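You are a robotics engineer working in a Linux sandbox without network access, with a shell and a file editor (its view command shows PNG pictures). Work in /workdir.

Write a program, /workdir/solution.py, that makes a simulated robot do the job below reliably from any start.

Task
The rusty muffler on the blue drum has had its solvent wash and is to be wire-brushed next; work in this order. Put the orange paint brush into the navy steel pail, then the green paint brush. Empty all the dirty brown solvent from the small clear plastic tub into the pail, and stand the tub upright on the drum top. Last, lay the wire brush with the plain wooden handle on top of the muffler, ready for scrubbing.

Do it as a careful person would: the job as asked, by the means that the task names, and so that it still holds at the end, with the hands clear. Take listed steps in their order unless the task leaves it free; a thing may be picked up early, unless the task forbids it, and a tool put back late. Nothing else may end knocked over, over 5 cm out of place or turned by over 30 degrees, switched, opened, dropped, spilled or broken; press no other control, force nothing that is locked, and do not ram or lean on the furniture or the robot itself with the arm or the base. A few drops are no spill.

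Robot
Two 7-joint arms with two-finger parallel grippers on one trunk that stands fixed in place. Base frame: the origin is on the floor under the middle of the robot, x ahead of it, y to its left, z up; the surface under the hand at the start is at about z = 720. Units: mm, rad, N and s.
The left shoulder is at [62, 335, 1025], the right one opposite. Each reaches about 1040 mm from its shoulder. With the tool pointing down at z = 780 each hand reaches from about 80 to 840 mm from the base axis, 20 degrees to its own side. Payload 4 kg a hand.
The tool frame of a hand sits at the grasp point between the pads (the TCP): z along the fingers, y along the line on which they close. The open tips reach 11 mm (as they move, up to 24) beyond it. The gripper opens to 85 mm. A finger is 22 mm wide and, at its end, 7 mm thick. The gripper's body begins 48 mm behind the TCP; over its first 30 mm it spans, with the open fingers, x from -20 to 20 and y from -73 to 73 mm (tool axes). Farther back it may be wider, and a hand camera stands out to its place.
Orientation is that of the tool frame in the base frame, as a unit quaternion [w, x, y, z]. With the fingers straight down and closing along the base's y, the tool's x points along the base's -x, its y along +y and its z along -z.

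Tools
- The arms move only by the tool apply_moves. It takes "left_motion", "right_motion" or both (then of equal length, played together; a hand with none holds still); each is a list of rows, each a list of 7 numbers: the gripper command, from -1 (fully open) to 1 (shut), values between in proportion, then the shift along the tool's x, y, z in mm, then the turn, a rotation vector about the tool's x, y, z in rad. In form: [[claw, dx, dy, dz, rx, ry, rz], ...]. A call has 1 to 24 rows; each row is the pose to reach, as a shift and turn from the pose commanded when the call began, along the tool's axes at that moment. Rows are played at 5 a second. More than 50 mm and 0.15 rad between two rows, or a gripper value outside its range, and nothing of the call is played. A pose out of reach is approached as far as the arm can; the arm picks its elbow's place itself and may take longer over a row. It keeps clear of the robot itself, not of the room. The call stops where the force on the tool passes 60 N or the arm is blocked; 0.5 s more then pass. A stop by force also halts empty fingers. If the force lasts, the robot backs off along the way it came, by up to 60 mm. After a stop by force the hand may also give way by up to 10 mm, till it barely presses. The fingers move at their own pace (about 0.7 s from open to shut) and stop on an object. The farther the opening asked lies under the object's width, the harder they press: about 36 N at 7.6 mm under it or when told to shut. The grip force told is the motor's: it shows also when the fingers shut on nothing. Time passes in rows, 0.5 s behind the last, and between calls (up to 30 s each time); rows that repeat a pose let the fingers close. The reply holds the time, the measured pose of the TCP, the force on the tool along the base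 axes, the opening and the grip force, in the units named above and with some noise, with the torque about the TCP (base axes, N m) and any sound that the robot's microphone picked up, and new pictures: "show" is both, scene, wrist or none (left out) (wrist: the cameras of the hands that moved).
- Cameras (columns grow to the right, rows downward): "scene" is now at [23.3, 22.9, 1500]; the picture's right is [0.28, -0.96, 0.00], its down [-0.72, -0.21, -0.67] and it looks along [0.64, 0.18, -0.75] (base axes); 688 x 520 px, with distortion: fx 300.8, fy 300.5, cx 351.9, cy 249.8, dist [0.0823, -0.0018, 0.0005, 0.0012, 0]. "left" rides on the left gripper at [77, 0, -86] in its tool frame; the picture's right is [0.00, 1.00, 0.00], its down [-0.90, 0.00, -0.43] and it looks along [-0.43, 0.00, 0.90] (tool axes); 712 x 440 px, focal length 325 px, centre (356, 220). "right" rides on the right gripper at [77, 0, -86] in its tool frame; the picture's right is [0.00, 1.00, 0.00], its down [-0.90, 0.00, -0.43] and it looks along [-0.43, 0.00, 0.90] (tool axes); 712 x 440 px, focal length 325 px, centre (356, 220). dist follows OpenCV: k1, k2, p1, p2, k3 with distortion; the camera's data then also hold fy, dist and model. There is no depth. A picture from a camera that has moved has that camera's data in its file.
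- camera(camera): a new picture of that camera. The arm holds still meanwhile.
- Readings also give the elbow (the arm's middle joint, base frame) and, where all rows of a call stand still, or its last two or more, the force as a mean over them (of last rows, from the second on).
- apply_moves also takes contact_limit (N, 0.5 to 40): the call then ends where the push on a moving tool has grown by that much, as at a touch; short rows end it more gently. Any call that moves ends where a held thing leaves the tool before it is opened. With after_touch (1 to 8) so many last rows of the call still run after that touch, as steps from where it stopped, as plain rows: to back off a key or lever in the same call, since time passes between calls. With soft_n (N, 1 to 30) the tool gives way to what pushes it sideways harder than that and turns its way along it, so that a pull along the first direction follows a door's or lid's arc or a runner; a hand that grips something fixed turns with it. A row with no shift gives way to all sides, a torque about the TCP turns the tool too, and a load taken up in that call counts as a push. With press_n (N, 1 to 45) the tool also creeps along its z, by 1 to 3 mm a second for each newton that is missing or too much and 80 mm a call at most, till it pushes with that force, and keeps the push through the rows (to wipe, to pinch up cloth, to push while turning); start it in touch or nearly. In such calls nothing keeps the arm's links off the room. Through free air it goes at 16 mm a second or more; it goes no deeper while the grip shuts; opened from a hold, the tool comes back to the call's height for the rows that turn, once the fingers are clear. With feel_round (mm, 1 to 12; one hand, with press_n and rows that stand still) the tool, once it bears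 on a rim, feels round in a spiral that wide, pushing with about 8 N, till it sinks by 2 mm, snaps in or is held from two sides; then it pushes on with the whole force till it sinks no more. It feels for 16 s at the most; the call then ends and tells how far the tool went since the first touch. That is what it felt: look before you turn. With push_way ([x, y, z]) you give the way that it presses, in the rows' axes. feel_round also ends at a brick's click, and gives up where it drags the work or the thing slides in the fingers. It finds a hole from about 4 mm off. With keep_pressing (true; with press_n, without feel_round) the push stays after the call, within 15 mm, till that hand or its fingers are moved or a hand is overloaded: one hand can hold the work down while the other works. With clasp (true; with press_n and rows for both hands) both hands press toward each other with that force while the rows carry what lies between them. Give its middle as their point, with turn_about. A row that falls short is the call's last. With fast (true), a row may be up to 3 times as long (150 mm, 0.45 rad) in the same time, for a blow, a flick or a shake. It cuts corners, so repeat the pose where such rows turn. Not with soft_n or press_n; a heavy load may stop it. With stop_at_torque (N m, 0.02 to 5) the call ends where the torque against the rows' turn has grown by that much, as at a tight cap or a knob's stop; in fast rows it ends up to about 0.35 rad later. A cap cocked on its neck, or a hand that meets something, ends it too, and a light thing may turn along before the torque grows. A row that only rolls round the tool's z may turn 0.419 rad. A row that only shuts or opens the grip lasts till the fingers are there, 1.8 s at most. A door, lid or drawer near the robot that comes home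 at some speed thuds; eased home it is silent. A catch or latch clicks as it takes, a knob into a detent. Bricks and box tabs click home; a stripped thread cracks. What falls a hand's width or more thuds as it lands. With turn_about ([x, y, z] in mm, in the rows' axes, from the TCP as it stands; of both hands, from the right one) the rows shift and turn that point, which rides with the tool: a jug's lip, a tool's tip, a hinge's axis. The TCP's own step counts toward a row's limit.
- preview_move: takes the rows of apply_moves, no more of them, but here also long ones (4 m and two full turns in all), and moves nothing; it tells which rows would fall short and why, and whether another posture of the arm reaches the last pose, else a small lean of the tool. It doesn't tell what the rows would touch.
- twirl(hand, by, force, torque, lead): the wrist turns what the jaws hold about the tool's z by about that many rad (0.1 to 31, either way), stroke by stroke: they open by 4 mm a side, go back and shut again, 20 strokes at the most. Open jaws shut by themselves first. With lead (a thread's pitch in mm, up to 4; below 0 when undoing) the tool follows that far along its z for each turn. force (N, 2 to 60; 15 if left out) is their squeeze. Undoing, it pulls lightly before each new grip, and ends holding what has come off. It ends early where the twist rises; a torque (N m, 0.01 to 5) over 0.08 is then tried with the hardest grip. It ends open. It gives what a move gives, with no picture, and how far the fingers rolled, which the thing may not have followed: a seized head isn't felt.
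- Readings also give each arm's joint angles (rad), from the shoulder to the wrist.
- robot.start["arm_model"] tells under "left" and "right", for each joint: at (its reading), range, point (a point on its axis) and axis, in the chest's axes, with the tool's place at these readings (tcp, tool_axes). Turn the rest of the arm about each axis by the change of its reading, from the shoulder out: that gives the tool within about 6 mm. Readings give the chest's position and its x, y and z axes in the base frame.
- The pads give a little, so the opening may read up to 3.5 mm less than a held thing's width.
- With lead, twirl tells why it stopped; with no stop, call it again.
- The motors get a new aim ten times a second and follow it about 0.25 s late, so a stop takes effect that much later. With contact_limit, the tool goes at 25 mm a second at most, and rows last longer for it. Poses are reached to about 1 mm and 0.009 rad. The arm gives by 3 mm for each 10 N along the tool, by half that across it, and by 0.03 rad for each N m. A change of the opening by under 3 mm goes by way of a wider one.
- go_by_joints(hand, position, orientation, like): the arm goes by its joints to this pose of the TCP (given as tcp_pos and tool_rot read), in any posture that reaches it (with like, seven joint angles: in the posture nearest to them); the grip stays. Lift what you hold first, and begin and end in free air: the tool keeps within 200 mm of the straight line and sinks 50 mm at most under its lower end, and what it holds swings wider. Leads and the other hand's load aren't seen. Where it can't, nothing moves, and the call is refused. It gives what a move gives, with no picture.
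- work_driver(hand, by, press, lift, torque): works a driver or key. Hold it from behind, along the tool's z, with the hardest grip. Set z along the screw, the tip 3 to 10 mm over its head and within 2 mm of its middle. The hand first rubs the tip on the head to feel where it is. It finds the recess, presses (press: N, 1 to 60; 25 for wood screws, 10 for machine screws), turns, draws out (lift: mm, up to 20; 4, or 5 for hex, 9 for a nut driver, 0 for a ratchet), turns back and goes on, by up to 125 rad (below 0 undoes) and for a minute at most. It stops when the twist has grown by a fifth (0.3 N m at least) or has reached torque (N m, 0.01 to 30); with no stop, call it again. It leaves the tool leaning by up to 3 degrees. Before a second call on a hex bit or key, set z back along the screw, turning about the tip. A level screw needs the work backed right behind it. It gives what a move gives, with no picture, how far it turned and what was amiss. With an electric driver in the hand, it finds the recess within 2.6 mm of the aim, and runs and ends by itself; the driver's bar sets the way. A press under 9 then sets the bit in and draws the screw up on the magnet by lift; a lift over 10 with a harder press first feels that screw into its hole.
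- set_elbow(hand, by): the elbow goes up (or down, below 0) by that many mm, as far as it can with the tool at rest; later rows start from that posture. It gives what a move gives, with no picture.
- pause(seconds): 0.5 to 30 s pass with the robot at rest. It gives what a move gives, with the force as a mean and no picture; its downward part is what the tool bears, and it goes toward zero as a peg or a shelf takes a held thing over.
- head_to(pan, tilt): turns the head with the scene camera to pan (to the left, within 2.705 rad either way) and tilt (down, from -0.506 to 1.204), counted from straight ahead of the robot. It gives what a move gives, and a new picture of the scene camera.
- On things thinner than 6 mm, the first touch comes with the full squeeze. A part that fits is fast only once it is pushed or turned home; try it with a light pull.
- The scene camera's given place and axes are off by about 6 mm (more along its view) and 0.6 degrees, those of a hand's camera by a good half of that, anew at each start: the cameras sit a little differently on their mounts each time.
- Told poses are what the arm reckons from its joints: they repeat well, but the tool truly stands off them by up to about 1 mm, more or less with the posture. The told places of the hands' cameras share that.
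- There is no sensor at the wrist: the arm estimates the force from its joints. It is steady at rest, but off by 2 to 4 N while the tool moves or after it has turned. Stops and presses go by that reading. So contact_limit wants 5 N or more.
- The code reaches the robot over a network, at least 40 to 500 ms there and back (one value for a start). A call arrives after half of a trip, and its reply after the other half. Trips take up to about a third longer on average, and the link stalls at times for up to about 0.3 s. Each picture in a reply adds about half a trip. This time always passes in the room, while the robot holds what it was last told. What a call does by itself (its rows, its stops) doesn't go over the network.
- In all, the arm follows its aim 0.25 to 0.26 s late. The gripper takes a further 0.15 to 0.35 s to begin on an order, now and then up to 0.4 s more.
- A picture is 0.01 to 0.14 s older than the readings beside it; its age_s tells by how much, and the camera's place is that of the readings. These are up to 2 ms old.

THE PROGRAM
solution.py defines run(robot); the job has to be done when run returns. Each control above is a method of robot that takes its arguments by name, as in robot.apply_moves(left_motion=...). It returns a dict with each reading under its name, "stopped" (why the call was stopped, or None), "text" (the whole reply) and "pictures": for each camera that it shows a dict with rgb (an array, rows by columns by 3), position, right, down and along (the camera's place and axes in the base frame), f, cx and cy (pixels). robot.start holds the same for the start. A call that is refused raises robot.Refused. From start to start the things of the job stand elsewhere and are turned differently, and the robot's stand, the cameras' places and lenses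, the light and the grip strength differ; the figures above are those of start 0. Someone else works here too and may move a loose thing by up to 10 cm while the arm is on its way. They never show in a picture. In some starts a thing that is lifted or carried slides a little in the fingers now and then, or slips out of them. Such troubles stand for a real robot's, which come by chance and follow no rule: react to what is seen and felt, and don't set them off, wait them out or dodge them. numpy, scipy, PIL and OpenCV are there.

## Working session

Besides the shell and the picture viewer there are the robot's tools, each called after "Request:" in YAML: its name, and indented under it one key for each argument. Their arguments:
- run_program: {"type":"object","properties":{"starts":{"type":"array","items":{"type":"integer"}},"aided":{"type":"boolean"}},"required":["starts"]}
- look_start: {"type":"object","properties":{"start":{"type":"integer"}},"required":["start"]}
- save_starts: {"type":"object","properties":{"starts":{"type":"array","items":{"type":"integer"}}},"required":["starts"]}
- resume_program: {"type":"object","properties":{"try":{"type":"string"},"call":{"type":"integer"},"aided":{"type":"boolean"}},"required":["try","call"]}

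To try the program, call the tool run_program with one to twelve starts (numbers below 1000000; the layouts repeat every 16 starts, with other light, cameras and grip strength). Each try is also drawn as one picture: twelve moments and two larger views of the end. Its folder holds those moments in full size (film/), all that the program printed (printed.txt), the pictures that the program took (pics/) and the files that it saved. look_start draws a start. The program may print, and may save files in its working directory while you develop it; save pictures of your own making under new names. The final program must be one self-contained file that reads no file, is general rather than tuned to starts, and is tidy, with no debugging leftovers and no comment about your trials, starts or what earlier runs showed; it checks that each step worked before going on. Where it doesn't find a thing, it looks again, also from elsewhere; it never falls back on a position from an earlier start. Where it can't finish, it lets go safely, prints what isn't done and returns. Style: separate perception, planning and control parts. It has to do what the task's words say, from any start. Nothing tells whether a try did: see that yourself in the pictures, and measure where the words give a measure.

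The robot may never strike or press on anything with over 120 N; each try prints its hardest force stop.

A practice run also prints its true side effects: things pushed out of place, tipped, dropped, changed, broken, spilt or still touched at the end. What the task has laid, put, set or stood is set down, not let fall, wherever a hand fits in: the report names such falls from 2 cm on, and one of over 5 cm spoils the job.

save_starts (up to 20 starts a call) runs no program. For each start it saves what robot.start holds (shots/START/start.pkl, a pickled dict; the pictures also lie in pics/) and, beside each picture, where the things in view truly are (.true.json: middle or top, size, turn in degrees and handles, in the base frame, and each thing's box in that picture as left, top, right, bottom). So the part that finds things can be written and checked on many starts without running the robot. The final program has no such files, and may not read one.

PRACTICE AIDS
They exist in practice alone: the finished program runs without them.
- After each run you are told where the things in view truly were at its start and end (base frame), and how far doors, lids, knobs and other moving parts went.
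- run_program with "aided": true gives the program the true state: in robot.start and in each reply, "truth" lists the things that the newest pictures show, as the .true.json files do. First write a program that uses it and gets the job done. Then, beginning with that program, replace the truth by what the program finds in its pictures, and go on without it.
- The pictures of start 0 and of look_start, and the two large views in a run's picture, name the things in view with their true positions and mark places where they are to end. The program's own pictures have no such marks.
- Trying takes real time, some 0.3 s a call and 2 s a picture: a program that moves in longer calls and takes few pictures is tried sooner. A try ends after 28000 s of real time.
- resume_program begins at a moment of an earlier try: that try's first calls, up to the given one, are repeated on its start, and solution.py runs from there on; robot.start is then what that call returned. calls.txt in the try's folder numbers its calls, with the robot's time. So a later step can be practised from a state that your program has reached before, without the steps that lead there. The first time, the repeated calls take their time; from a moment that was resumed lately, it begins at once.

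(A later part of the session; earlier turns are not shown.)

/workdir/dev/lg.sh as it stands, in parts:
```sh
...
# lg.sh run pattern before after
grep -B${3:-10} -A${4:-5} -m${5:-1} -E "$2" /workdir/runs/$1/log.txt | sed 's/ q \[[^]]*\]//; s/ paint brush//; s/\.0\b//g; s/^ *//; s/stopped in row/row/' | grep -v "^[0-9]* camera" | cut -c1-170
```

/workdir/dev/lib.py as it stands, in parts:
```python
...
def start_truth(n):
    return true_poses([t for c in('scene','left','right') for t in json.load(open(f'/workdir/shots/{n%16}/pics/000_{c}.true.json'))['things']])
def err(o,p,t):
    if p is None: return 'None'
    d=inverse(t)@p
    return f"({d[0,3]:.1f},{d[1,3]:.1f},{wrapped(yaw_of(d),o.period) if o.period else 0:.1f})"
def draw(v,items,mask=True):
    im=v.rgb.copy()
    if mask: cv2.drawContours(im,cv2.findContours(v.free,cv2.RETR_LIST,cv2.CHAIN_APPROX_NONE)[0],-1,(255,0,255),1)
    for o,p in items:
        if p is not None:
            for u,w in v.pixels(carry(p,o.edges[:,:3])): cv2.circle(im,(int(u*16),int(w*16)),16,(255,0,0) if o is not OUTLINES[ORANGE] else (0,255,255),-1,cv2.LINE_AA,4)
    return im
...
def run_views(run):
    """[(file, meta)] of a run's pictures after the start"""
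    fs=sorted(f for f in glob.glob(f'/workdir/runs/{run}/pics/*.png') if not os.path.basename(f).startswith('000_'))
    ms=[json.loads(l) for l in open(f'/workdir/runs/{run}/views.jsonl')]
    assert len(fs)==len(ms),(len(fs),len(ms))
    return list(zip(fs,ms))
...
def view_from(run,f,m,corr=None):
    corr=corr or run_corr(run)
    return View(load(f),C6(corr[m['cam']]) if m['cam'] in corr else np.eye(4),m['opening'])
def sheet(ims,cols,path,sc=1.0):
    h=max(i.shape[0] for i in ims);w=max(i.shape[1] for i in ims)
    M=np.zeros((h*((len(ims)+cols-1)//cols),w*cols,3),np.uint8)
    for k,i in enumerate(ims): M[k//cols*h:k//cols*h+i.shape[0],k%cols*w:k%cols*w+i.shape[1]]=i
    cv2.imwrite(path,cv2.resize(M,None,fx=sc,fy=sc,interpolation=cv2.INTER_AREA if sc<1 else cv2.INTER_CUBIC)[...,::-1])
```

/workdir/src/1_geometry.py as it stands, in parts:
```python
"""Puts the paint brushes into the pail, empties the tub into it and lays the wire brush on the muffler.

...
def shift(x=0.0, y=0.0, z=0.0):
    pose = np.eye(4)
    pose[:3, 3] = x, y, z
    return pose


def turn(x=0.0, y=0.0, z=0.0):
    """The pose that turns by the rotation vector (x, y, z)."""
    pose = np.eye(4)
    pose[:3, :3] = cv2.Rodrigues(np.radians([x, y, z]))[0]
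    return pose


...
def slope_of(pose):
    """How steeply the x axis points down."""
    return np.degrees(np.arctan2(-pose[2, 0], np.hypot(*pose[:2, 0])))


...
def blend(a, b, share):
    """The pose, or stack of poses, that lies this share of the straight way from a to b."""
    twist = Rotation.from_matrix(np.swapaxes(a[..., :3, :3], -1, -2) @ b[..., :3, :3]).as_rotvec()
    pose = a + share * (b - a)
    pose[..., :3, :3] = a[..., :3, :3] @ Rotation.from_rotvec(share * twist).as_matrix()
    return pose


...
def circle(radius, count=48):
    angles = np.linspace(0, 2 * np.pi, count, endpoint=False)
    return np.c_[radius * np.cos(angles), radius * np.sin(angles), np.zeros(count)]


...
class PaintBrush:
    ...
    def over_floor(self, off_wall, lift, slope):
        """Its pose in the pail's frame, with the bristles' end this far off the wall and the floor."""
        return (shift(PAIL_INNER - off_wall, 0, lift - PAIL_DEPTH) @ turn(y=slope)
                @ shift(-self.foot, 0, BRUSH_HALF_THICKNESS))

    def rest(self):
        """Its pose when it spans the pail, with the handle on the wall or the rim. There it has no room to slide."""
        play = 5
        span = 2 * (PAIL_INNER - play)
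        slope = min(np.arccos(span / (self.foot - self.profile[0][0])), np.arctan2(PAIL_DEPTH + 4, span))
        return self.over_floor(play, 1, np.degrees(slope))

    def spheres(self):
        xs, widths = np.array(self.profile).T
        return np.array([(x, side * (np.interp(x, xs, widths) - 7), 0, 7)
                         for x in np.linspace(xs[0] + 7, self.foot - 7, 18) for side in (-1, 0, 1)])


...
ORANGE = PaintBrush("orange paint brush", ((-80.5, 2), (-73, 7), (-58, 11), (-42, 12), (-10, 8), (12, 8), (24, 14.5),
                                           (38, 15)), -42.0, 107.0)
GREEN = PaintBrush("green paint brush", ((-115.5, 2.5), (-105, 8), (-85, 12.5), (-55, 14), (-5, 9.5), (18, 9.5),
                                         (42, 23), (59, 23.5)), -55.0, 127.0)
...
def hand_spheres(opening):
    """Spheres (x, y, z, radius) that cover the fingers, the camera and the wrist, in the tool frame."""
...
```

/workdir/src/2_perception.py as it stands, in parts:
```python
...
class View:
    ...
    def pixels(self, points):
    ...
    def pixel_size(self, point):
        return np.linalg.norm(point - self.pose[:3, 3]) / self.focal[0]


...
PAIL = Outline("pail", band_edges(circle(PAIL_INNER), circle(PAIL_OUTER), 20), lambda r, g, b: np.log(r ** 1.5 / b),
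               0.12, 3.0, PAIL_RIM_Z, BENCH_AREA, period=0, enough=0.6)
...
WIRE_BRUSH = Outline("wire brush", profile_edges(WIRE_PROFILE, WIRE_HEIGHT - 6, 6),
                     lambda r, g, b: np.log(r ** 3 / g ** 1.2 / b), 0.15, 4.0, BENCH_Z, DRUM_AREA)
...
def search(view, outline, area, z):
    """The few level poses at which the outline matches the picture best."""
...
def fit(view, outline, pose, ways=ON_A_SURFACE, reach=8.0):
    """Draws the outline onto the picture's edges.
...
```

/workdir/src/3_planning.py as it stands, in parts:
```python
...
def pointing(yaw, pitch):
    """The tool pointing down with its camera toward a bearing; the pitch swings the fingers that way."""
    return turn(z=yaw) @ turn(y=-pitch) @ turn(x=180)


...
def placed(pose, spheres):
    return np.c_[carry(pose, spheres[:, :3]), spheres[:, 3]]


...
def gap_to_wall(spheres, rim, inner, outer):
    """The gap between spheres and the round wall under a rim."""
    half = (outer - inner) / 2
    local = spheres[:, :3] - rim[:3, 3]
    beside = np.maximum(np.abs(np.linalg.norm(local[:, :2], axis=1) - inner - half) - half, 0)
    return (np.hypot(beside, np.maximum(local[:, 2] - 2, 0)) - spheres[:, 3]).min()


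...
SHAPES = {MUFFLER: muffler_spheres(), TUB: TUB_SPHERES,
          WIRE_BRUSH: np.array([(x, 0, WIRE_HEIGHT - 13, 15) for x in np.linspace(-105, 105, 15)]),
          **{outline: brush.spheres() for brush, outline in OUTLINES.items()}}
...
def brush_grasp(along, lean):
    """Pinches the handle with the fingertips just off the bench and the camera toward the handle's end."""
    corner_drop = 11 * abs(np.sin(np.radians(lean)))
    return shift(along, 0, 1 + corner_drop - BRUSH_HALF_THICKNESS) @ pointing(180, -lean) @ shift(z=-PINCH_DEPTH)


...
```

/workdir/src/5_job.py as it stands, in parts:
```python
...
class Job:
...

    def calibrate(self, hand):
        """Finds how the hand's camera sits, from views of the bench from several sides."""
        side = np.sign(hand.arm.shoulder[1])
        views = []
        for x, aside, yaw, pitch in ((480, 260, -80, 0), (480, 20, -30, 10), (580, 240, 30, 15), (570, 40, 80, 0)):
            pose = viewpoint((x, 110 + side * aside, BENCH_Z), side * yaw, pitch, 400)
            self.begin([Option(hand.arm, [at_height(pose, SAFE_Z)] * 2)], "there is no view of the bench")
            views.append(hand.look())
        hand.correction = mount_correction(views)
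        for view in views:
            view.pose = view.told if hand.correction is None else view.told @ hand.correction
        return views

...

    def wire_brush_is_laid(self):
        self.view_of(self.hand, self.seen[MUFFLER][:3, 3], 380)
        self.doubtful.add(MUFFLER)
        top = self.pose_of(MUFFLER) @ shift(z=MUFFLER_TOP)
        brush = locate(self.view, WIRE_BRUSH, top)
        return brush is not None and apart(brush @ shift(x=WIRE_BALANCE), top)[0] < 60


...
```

```bash
cd /workdir && for r in 10 9; do echo == $r; awk '/tub/ && /in hand/ {print prev; print} {if($0 ~ /^[0-9]+ [0-9.]+ [LR]/) prev=$0}' runs/009_start$r/log.txt | sed 's/ q \[[^]]*\]//; s/clear plastic //; s/\.0\b//g; s/^ *//; s/stopped in row/row/' | cut -c1-75 | paste - - ; done
```

```text
== 10
114 252.7 R M2 [922.2, -165, 765] op 2.9 f [-0.4, 1.8, -2] 	T tub [926, -114, 749] -89 0 [720, 778]   in hand [-12, -49, 19]
115 254.5 R M6 [922, -165.2, 799.5] op 2.9 f [0.1, 0.1, -1.2] 	T tub [926, -115, 784] -89 0 [755, 813]   in hand [-12, -48, 19]
116 257.2 R M10 [826.9, -178.3, 968.9] op 2.9 f [0.1, 0.5, -1.8] 	T tub [831, -127, 949] -89 0 [920, 978]   in hand [-15, -48, 22]
117 262.4 R M22 [503, 116.3, 963] op 2.9 f [3.9, 1.6, -3.7] 	T tub [459, 143, 938] -25 2 [905, 971]   in hand [-18, -48, 26]
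119 266.5 R M16 [561.2, 179.8, 1008.1] op 2.9 f [-0.4, -1.3, -5.3] 	T tub [524, 167, 967] 13 28 [897, 1037]   in hand [-17, -48, 26]
120 271.1 R M20 [563.4, 219.2, 1016.2] op 2.9 f [0.9, -2, -4.9] 	T tub [538, 194, 972] 34 37 [891, 1052]   in hand [-17, -48, 25]
121 275.8 R M20 [553.8, 254.2, 1024.3] op 2.9 f [0.8, -2.3, -7.1] 	T tub [545, 223, 978] 55 46 [889, 1067]   in hand [-17, -47, 25]
122 280.5 R M20 [531.7, 280, 1032.2] op 2.9 f [-1.3, -3.4, -9] 	T tub [541, 249, 985] 79 57 [889, 1082]   in hand [-18, -48, 25]
123 285.2 R M20 [497.8, 286.1, 1034] op 2.9 f [-1.5, -1.9, -8.4] 	T tub [523, 264, 989] 103 71 [888, 1090]   in hand [-17, -47, 25]
124 289.8 R M20 [460.9, 270.8, 1034] op 2.9 f [-1.9, -3.1, -10.4] 	T tub [500, 262, 994] 130 88 [897, 1092]   in hand [-18, -47, 26]
125 291.8 R M6 [434.9, 246.7, 1032] op 2.9 f [-3.3, -4.4, -10.2] 	T tub [482, 247, 1000] 148 103 [899, 1102]   in hand [-18, -48, 26]
128 300.3 R M18 [528.5, 281.7, 1032.4] op 2.9 f [-1.1, -2.8, -8.4] 	T tub [539, 252, 985] 81 58 [888, 1083]   in hand [-17, -48, 26]
129 304.6 R M18 [561.2, 194.2, 1011.3] op 2.9 f [0.2, -0.9, -3.7] 	T tub [528, 176, 969] 21 31 [894, 1043]   in hand [-17, -48, 25]
130 308.8 R M18 [505.4, 117.6, 964.1] op 2.9 f [1.1, 0, -0.7] 	T tub [461, 144, 940] -26 3 [907, 973]   in hand [-18, -48, 25]
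131 314.2 R M23 [847.3, -169.8, 967.9] op 2.9 f [-0.2, 0.8, -1.1] 	T tub [852, -117, 935] -89 5 [899, 971]   in hand [-24, -48, 32]
133 317.1 R M10 [943.1, -156.7, 799.9] op 2.9 f [-0.5, 0.3, -1.2] 	T tub [948, -104, 767] -90 5 [731, 803]   in hand [-24, -48, 32]
134 320 R F23 [943.5, -156.4, 788] op 2.9 f [0.2, -1.1, 1.6] STOP row 11 (r	T tub [948, -104, 755] -90 5 [719, 791]   in hand [-24, -48, 31]
135 322 R F17 [943.4, -156.2, 786.8] op 2.9 f [1.4, 1, -0.1] STOP row 6 (ri	T tub [948, -104, 754] -90 4 [720, 788]   in hand [-24, -48, 32]
136 323.4 R M2 [943.5, -156.2, 786.8] op 32 f [2.6, 1.3, 0.2] 	T tub [949, -104, 749] -90 0 [720, 778]   in hand [-26, -47, 36]
== 9
100 213.7 R M2 [923.7, -163.1, 765.7] op 2.8 f [0.4, 0.7, 0.8] 	T tub [926, -113, 749] -89 0 [720, 778]   in hand [-13, -48, 18]
102 216.6 R M6 [923.2, -163.1, 800.4] op 2.8 f [-0.6, 1, -0.3] 	T tub [926, -113, 784] -89 0 [754, 813]   in hand [-13, -48, 19]
103 219.3 R M10 [828.4, -178.3, 969.7] op 2.8 f [0.3, 1.1, -0.8] 	T tub [831, -128, 953] -89 0 [923, 982]   in hand [-13, -48, 19]
104 224.8 R M24 [482.2, 149.9, 963.9] op 2.8 f [0.1, -0.2, -1.3] 	T tub [437, 173, 944] -23 2 [912, 976]   in hand [-15, -48, 21]
104 224.8 R M24 [482.2, 149.9, 963.9] op 2.8 f [0.1, -0.2, -1.3] 	T tub [438, 173, 944] -23 2 [912, 976]   in hand [-15, -47, 21]
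106 229 R M16 [535.6, 213.5, 1008.3] op 2.8 f [-0.7, -1.2, -2] 	T tub [498, 199, 972] 16 29 [901, 1044]   in hand [-15, -48, 21]
107 233.6 R M20 [534.7, 253, 1015.6] op 2.8 f [-1.3, -0.5, -2.1] 	T tub [509, 226, 976] 37 38 [895, 1058]   in hand [-16, -48, 21]
108 238.5 R M20 [523.8, 288.2, 1024.8] op 2.8 f [-2.4, -1.1, -2.4] 	T tub [514, 255, 983] 59 47 [893, 1074]   in hand [-15, -48, 20]
109 243.1 R M20 [500.5, 312.2, 1031.8] op 2.8 f [-1.8, -0.7, -3.1] 	T tub [508, 280, 989] 82 58 [892, 1087]   in hand [-15, -48, 20]
110 247.8 R M20 [466, 315.5, 1034] op 2.8 f [-2.1, -1.5, -3.2] 	T tub [490, 292, 991] 106 72 [890, 1092]   in hand [-15, -48, 21]
111 252.5 R M20 [429.5, 299.3, 1034.4] op 2.8 f [-2.5, -1.3, -3.6] 	T tub [466, 287, 996] 132 88 [898, 1094]   in hand [-15, -48, 20]
112 254.5 R M6 [405.6, 274.5, 1032.5] op 2.8 f [-1.8, 0.2, -3.7] 	T tub [446, 275, 997] 152 102 [895, 1098]   in hand [-11, -48, 23]
113 258.1 R M15 [405.8, 274.6, 1032] op 2.8 f [-2, 0, -3.2] 	T tub [446, 275, 996] 152 102 [895, 1097]   in hand [-10, -48, 23]
115 263 R M18 [496.5, 313.2, 1031.8] op 2.8 f [-2.8, -0.8, -1.8] 	T tub [501, 290, 978] 83 53 [886, 1071]   in hand [-8, -48, 33]
116 267.3 R M18 [535.5, 229.1, 1011.6] op 2.8 f [-1.4, 0.1, -1.1] 	T tub [500, 221, 966] 23 27 [901, 1030]   in hand [-7, -48, 33]
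117 271.6 R M18 [481.6, 147.8, 963.5] op 2.8 f [-1.7, -0.4, -1.1] 	T tub [442, 184, 940] -24 11 [896, 984]   in hand [-8, -47, 34]
118 275.1 R M13 [664.4, -10.3, 965.3] op 2.8 f [-0.3, 0, 1.3] 	T tub [651, 42, 943] -57 11 [898, 987]   in hand [-7, -48, 33]
119 278.4 R M13 [847.2, -168.9, 968.1] op 2.8 f [0.4, 0.7, -0.1] 	T tub [865, -118, 946] -90 11 [901, 990]   in hand [-7, -47, 33]
121 281.3 R M10 [943.2, -154.7, 799.8] op 2.8 f [-0.5, 0.9, 1.6] 	T tub [960, -104, 777] -90 10 [733, 821]   in hand [-8, -47, 33]
122 285.8 R F23 [944.4, -154.7, 770.9] op 2.8 f [0, -0.1, -0.8] STOP row 19	T tub [959, -104, 749] -89 0 [720, 779]   in hand [-9, -47, 31]
123 287.6 R F8 [944.3, -154.2, 771.4] op 2.8 f [-0.4, 0, 0.2] STOP row 6 (r	T tub [959, -103, 749] -89 0 [720, 779]   in hand [-9, -48, 31]
124 289.3 R M2 [943.4, -154.6, 770.3] op 32 f [-0.6, 0.1, -1] 	T tub [958, -104, 749] -89 0 [720, 778]   in hand [-8, -47, 30]
```

```bash
cd /workdir && for r in 3 8 9 2 4 6 10; do echo == $r; grep -E "locate (orange|green|wire)|SETBACK" runs/009_start$r/log.txt | grep -B3 -A2 "isn't" | sed 's/ paint brush//; s/\.0\b//g; s/^ *//; s/> locate //; s/ slope -0//; s/ [0-9.]*s$//' | tr '\n' ';' | cut -c1-700; echo; done
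```

```text
== 3
green [355.8 -4.5 726 yaw -136.9] 1.00/1.00;orange [498.9 50.3 726 yaw -90.1] 1.00/1.00;orange [472.6 -6 726 yaw -91.1] 0.66/0.66;!! SETBACK the orange isn't where it was;orange None 0.00/0.00;orange None;

== 8
green [400.6 -12.5 726 yaw -89.7] 0.98/1.00;orange [516.3 59.2 726 yaw -94.3] 0.97/1.00;orange [520.3 3.8 726 yaw -95.8] 0.96/0.96;!! SETBACK the orange isn't where it was;orange None 0.00/0.13;orange None;

== 9
green [397.6 -65.4 726 yaw -101.1] 0.91/0.91;green [397.3 -66.6 726 yaw -101.1] 0.85/0.85;green [448.7 -53.9 726 yaw -99.1] 0.43/0.43;!! SETBACK the green isn't where it was;green None 0.00/0.61;green None;--;wire brush [758.9 -109.6 720 yaw 62.6] 0.86/0.86;wire brush [760.4 -104.3 720 yaw 62.6] 0.95/1.00;wire brush [772.1 -81.6 720 yaw 62.5] 0.84/1.00;!! SETBACK the wire brush isn't where it was;wire brush None 0.21/1.00;wire brush [758.3 -111.6 720 yaw 62.2] 0.77/0.77;

== 2
wire brush [753.5 149.7 720 yaw 40.2] 0.86/1.00;wire brush [747.4 144.4 720 yaw 40.4] 0.83/1.00;wire brush None 0.73/1.00;!! SETBACK the wire brush isn't where it was;wire brush None 0.29/1.00;wire brush None 0.58/0.95;

== 4
wire brush None 0.71/0.71;wire brush [748.4 247.8 720 yaw 40.1] 0.86/0.98;wire brush None 0.77/1.00;!! SETBACK the wire brush isn't where it was;wire brush None 0.21/0.94;wire brush None 0.70/0.88;

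== 6
wire brush [760.2 -110.4 720 yaw 62.5] 0.88/0.88;wire brush [761.9 -105.8 720 yaw 62.3] 0.91/1.00;wire brush [773.4 -83.2 720 yaw 62.2] 0.86/1.00;!! SETBACK the wire brush isn't where it was;wire brush None 0.19/1.00;wire brush None 0.70/0.70;--;wire brush [759.6 -110.5 720 yaw 62.4] 1.00/1.00;wire brush [761.7 -106.3 720 yaw 62.3] 0.95/1.00;wire brush [773.2 -83.3 720 yaw 62.2] 0.85/1.00;!! SETBACK the wire brush isn't where it was;wire brush None 0.16/1.00;wire brush None 0.72/0.72;

== 10
wire brush [796.1 193.5 720 yaw 40.2] 0.84/0.99;wire brush [797.8 194.8 720 yaw 40.4] 0.86/1.00;wire brush None 0.67/1.00;!! SETBACK the wire brush isn't where it was;wire brush None 0.26/1.00;wire brush None 0.58/0.92;
```

```bash
cd /workdir && cat > dev/t20.py <<'E'
from lib import *
ims=[]
for n,which in ((6,'close_in'),(4,'tub_is_done'),(2,'tub_is_done')):
    run=f'009_start{n}'; T=start_truth(n)
    vs=[(f,m) for f,m in run_views(run) if which in m['where'] and (which!='close_in' or 'lay_wire_brush' in m['where'])][:2]
    for f,m in vs:
        v=view_from(run,f,m); p,a,b=fit(v,WIRE_BRUSH,T[WIRE_BRUSH]); print(f,err(WIRE_BRUSH,p,T[WIRE_BRUSH]),a,b)
        ims.append(draw(v,[(WIRE_BRUSH,p)]))
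sheet(ims,2,'/tmp/m.png')
E
python3 dev/t20.py
```

```text
/workdir/runs/009_start6/pics/149_right.png (5.8,-2.4,0.3) 1.0 0.9069767441860465
/workdir/runs/009_start6/pics/151_right.png (6.5,-2.1,0.4) 0.8953488372093024 0.7906976744186046
/workdir/runs/009_start4/pics/145_right.png (0.7,0.3,0.5) 0.7093023255813954 0.7093023255813954
/workdir/runs/009_start2/pics/144_right.png (3.1,-2.9,0.5) 0.8255813953488372 0.8255813953488372
```

View /tmp/m.png

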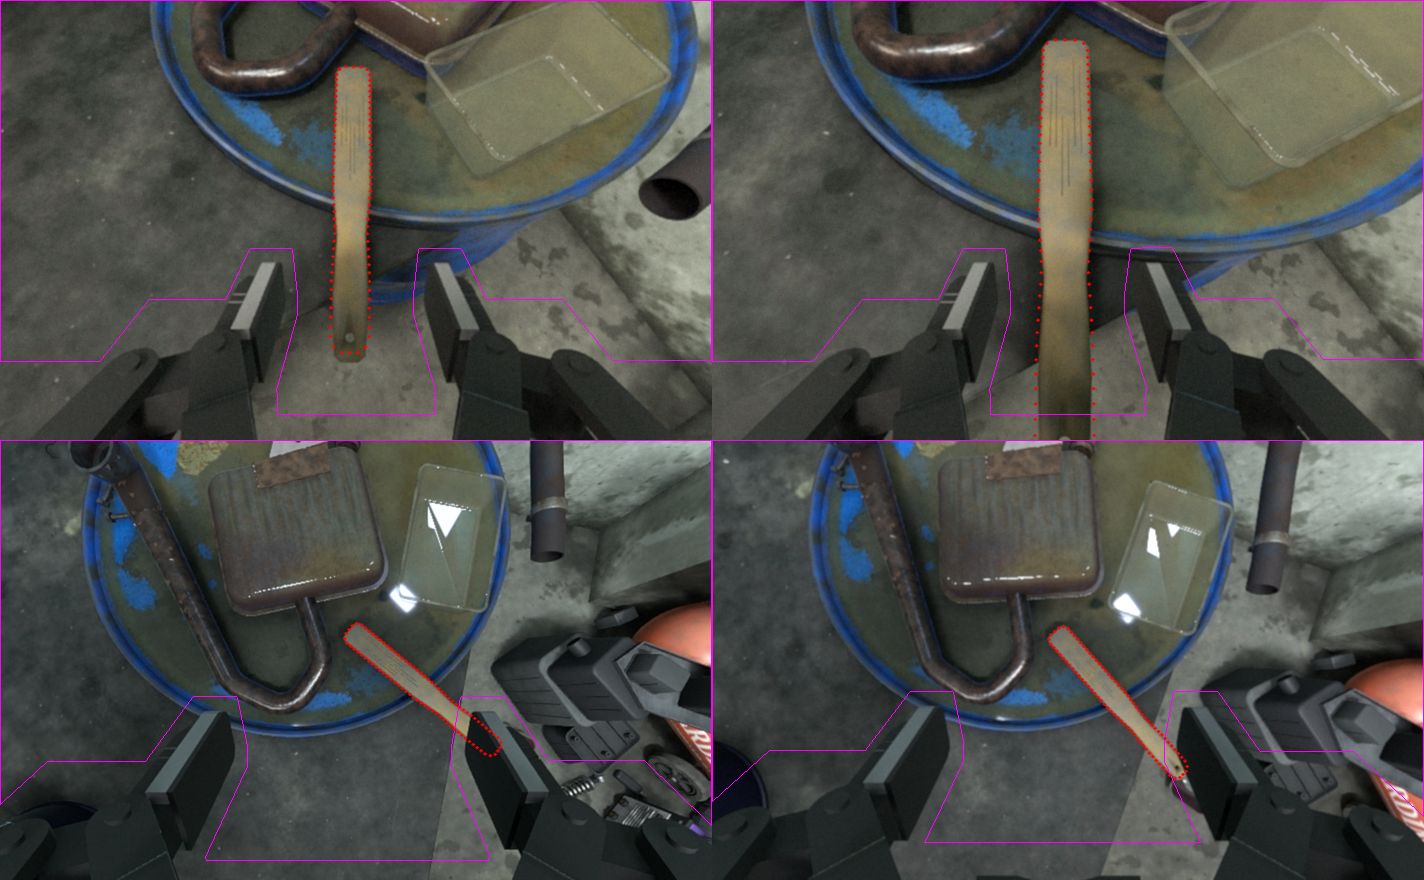

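```bash
cd /workdir && nproc && cat > dev/t21.py <<'E'
from lib import *
from dataclasses import replace
from multiprocessing import Pool
data=[]
for n in range(1,13):
    run=f'009_start{n}'; T=start_truth(n); moved=False
    for f,m in run_views(run):
        w=m['where']
        if 'lay_wire_brush' in w and 'bring' in w: break
        if n==5 and 'wire_brush_is_laid' in w: break
        if m['cam']!='right' or 'calibrate' in w: continue
        v=view_from(run,f,m)
        if fit(v,WIRE_BRUSH,T[WIRE_BRUSH])[1]>0.55: data.append((f,v,T))
print(len(data))
def cover(v,sph):
    import copy; u=copy.copy(v); u.free=v.free.copy()
    for s in sph: cv2.circle(u.free,tuple(map(int,v.pixels(s[:3]))),int(s[3]/v.pixel_size(s[:3])),0,-1)
    return u
def test(a):
    cr,cg,cb,c=a
    col=lambda r,g,b: cr*np.log(r)+cg*np.log(g)+cb*np.log(b)
    o=replace(WIRE_BRUSH,colour=col,contrast=c); tp=[];fp=[]
    for k,(f,v,T) in enumerate(data):
        p,i,t=fit(v,o,T[WIRE_BRUSH]); tp.append(t/i)
        if k%3==0:
            u=cover(v,placed(T[WIRE_BRUSH],SHAPES[WIRE_BRUSH]+[0,0,0,12]))
            fp.append(max([t/i for p,i,t in (fit(u,o,q) for q in search(u,o,o.area,o.z)) if i>.6]+[0]))
    return a,np.percentile(tp,(0,5,25,50)).round(2).tolist(),np.percentile(fp,(50,90,100)).round(2).tolist()
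cv2.setNumThreads(1)
with Pool(4) as P:
    for r in P.map(test,[(3,-1.2,-1,.15),(2.4,-1.2,-1,.08),(2.2,-1.2,-1,.08),(2,-.6,-1.2,.08),(1.5,0,-1.2,.08),(1.2,0,-1.2,.06),(2,-.4,-1.2,.1),(2,-.4,-1.2,.15),(1.5,.3,-1.3,.12)]): print(r)
E
time python3 dev/t21.py
```

```text
2
79
((3, -1.2, -1, 0.15), [0.42, 0.87, 0.92, 0.97], [0.7, 0.87, 0.92])
((2.4, -1.2, -1, 0.08), [0.53, 0.82, 0.93, 0.95], [0.76, 0.91, 0.92])
((2.2, -1.2, -1, 0.08), [0.54, 0.76, 0.93, 0.94], [0.78, 0.92, 0.93])
((2, -0.6, -1.2, 0.08), [0.53, 0.83, 0.93, 0.95], [0.74, 0.92, 0.93])
((1.5, 0, -1.2, 0.08), [0.56, 0.87, 0.92, 0.97], [0.7, 0.87, 0.9])
((1.2, 0, -1.2, 0.06), [0.52, 0.78, 0.93, 0.94], [0.66, 0.83, 0.91])
((2, -0.4, -1.2, 0.1), [0.58, 0.88, 0.92, 0.98], [0.7, 0.88, 0.91])
((2, -0.4, -1.2, 0.15), [0.56, 0.87, 0.92, 0.97], [0.7, 0.85, 0.87])
((1.5, 0.3, -1.3, 0.12), [0.56, 0.86, 0.92, 0.98], [0.69, 0.77, 0.84])
real	1m1.907s
user	1m46.180s
sys	0m1.207s
```

```bash
cd /workdir && sed -i "s/if m\['cam'\]!='right' or 'calibrate' in w: continue/if m['cam']!='right' or 'calibrate' in w or 'stand_tub' in w: continue/; s/P.map(test,\[.*\]): print/P.map(test,[(1.5,.3,-1.3,.18),(1.5,.5,-1.3,.15),(1.5,.5,-1.3,.2),(1.5,.5,-1.3,.25),(1,1,-1.3,.15),(1,1,-1.3,.2),(1.5,.5,-1,.2),(1.5,.5,-1,.3)]): print/; s/Pool(4)/Pool(2)/" dev/t21.py && python3 dev/t21.py
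```

```text
79
((1.5, 0.3, -1.3, 0.18), [0.55, 0.85, 0.91, 0.97], [0.6, 0.69, 0.71])
((1.5, 0.5, -1.3, 0.15), [0.56, 0.86, 0.92, 0.97], [0.64, 0.71, 0.79])
((1.5, 0.5, -1.3, 0.2), [0.55, 0.86, 0.91, 0.97], [0.57, 0.66, 0.7])
((1.5, 0.5, -1.3, 0.25), [0.56, 0.85, 0.9, 0.97], [0.52, 0.65, 0.66])
((1, 1, -1.3, 0.15), [0.56, 0.86, 0.92, 0.97], [0.6, 0.68, 0.72])
((1, 1, -1.3, 0.2), [0.56, 0.86, 0.9, 0.97], [0.53, 0.65, 0.69])
((1.5, 0.5, -1, 0.2), [0.48, 0.86, 0.92, 0.95], [0.55, 0.66, 0.75])
((1.5, 0.5, -1, 0.3), [0.56, 0.86, 0.89, 0.95], [0.5, 0.64, 0.67])
```

```bash
cd /workdir && cat > dev/t22.py <<'E'
from lib import *
base=hand_spheres(17)
ext=np.array([[x,s*55,-70,10.5] for x in(-6,6) for s in(-1,1)])
for n in range(1,13):
    L=open(f'runs/009_start{n}/log.txt').read().split('\n')
    for name,brush in(('orange',ORANGE),('green',GREEN)):
        pail=start_truth(n)[PAIL]; out=None; stops=[]
        for k,l in enumerate(L):
            m=re.search(r'cheapest \d+ \w+ cost (\S+)\+.* slope (\S+)\]',l)
            if m: end=float(m[2]); cost=m[1]
            m=re.match(r'(\d+) [\d.]+ [LR] F\S+ (\[.*?\]) op (\S+)',l)
            if m and 10<float(m[3])<30 and name in L[k+1]+L[k+2] and any(' op 3' in x for x in L[k+1:k+8]):
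                t=[x for x in L[k+1:k+3] if name in x][0]; t=re.match(r'\s+T (.*?) (\[.*?\]) (\S+) (\S+) (\[.*?\])',t)
                if (name=='orange')!=(float(m[3])<18.5): continue
                c=json.loads(t[2]); yaw=float(t[3]); sl=float(t[4]); lean=slope_of(brush.rest())+end
                tool=shift(*json.loads(m[2]))@turn(z=yaw)@turn(y=sl)@pointing(180,-lean)
                g=[min(gap_to_wall(placed(tool,s[None]),pail,92,100) for s in S) for S in (base,ext)]
                stops.append(f"{'STOP' if 'STOP' in l else 'ok'} sl {sl:.0f} foot {json.loads(t[5])[0]:.0f} gaps {g[0]:.0f} {g[1]:.0f}")
        print(n,name,f'lean {lean:.0f}',' | '.join(stops))
E
python3 dev/t22.py
```

```text
1 orange lean 7 ok sl 48 foot 748 gaps 14 16 | ok sl 22 foot 723 gaps 18 23
1 green lean 15 ok sl 48 foot 749 gaps 41 45 | ok sl 41 foot 723 gaps 22 21
2 orange lean 7 STOP sl 39 foot 738 gaps 11 11 | STOP sl 35 foot 738 gaps 13 12 | ok sl 22 foot 723 gaps 18 22
2 green lean 15 ok sl 48 foot 747 gaps 40 43 | ok sl 42 foot 722 gaps 23 22
3 orange lean 7 STOP sl 38 foot 734 gaps 10 11 | ok sl 23 foot 721 gaps 21 22
3 green lean 25 ok sl 48 foot 748 gaps 48 54 | ok sl 41 foot 724 gaps 33 31
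4 orange lean 7 STOP sl 38 foot 730 gaps 6 7 | STOP sl 38 foot 727 gaps 4 6
4 green lean 15 ok sl 48 foot 748 gaps 38 43 | ok sl 42 foot 721 gaps 20 19
5 orange lean 7 STOP sl 37 foot 732 gaps 9 10 | STOP sl 27 foot 721 gaps 18 20
5 green lean 15 ok sl 49 foot 752 gaps 39 43 | ok sl 42 foot 726 gaps 20 19
6 orange lean 7 STOP sl 38 foot 734 gaps 11 11 | STOP sl 36 foot 734 gaps 11 12
6 green lean 25 ok sl 48 foot 750 gaps 48 54 | ok sl 41 foot 724 gaps 32 30
7 orange lean 7 STOP sl 32 foot 737 gaps 15 15 | ok sl 22 foot 722 gaps 18 22
7 green lean 15 ok sl 48 foot 749 gaps 41 44 | ok sl 41 foot 724 gaps 23 22
8 orange lean 7 STOP sl 35 foot 738 gaps 14 14 | ok sl 22 foot 724 gaps 18 23
8 green lean 15 ok sl 48 foot 749 gaps 41 44 | ok sl 41 foot 724 gaps 22 21
9 orange lean 7 STOP sl 41 foot 729 gaps 7 8 | ok sl 23 foot 721 gaps 21 22
9 green lean 15 ok sl 48 foot 747 gaps 40 44 | ok sl 43 foot 721 gaps 21 20
10 orange lean 7 STOP sl 38 foot 737 gaps 12 12 | ok sl 21 foot 723 gaps 18 22
10 green lean 15 ok sl 48 foot 749 gaps 39 44 | ok sl 41 foot 724 gaps 20 18
11 orange lean 7 STOP sl 39 foot 727 gaps 8 9 | ok sl 24 foot 721 gaps 20 22
11 green lean 15 ok sl 50 foot 749 gaps 38 42 | ok sl 42 foot 724 gaps 20 19
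12 orange lean 7 ok sl 48 foot 746 gaps 14 15 | ok sl 22 foot 723 gaps 20 22
12 green lean 15 ok sl 48 foot 748 gaps 38 43 | ok sl 42 foot 721 gaps 19 18
```

```bash
cd /workdir && cat > dev/t23.py <<'E'
from lib import *
H=hand_spheres(17)
for brush in (ORANGE,GREEN):
  r=slope_of(brush.rest())
  for lean in ((7,11,15) if brush is ORANGE else (15,)):
    g=brush_grasp(0,lean)
    keys=[brush.over_floor(o,l,r+e) for o,l,e in((20,182,18),(16,90,14),(10,25,7))]+[brush.rest()]
    out=[]
    for a,b in zip(keys,keys[1:]):
        for s in(.5,1):
            p=blend(a,b,s); h=placed(p@g,H)
            gs=[gap_to_wall(x[None],np.eye(4),92,100) for x in h]
            out.append(f"{min(gs):.0f}(#{np.argmin(gs)}) cam {gs[14]:.0f} br {gap_to_wall(placed(p,brush.spheres()),np.eye(4),92,100):.0f}")
    print(brush.name[:5],round(r),lean,' | '.join(out))
E
python3 dev/t23.py
```

```text
orang 22 7 91(#0) cam 185 br 12 | 66(#3) cam 138 br 11 | 41(#9) cam 99 br 8 | 24(#10) cam 60 br 6 | 21(#10) cam 39 br 4 | 19(#14) cam 19 br 2
orang 22 11 92(#0) cam 182 br 12 | 70(#8) cam 133 br 11 | 45(#9) cam 93 br 8 | 28(#4) cam 54 br 6 | 24(#10) cam 32 br 4 | 10(#14) cam 10 br 2
orang 22 15 92(#6) cam 178 br 12 | 70(#0) cam 129 br 11 | 48(#3) cam 88 br 8 | 32(#10) cam 47 br 6 | 24(#14) cam 24 br 4 | 2(#14) cam 2 br 2
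green 41 15 115(#0) cam 220 br 8 | 81(#0) cam 176 br 6 | 56(#2) cam 148 br 4 | 32(#3) cam 120 br 2 | 27(#9) cam 99 br -0 | 22(#10) cam 77 br -2
```

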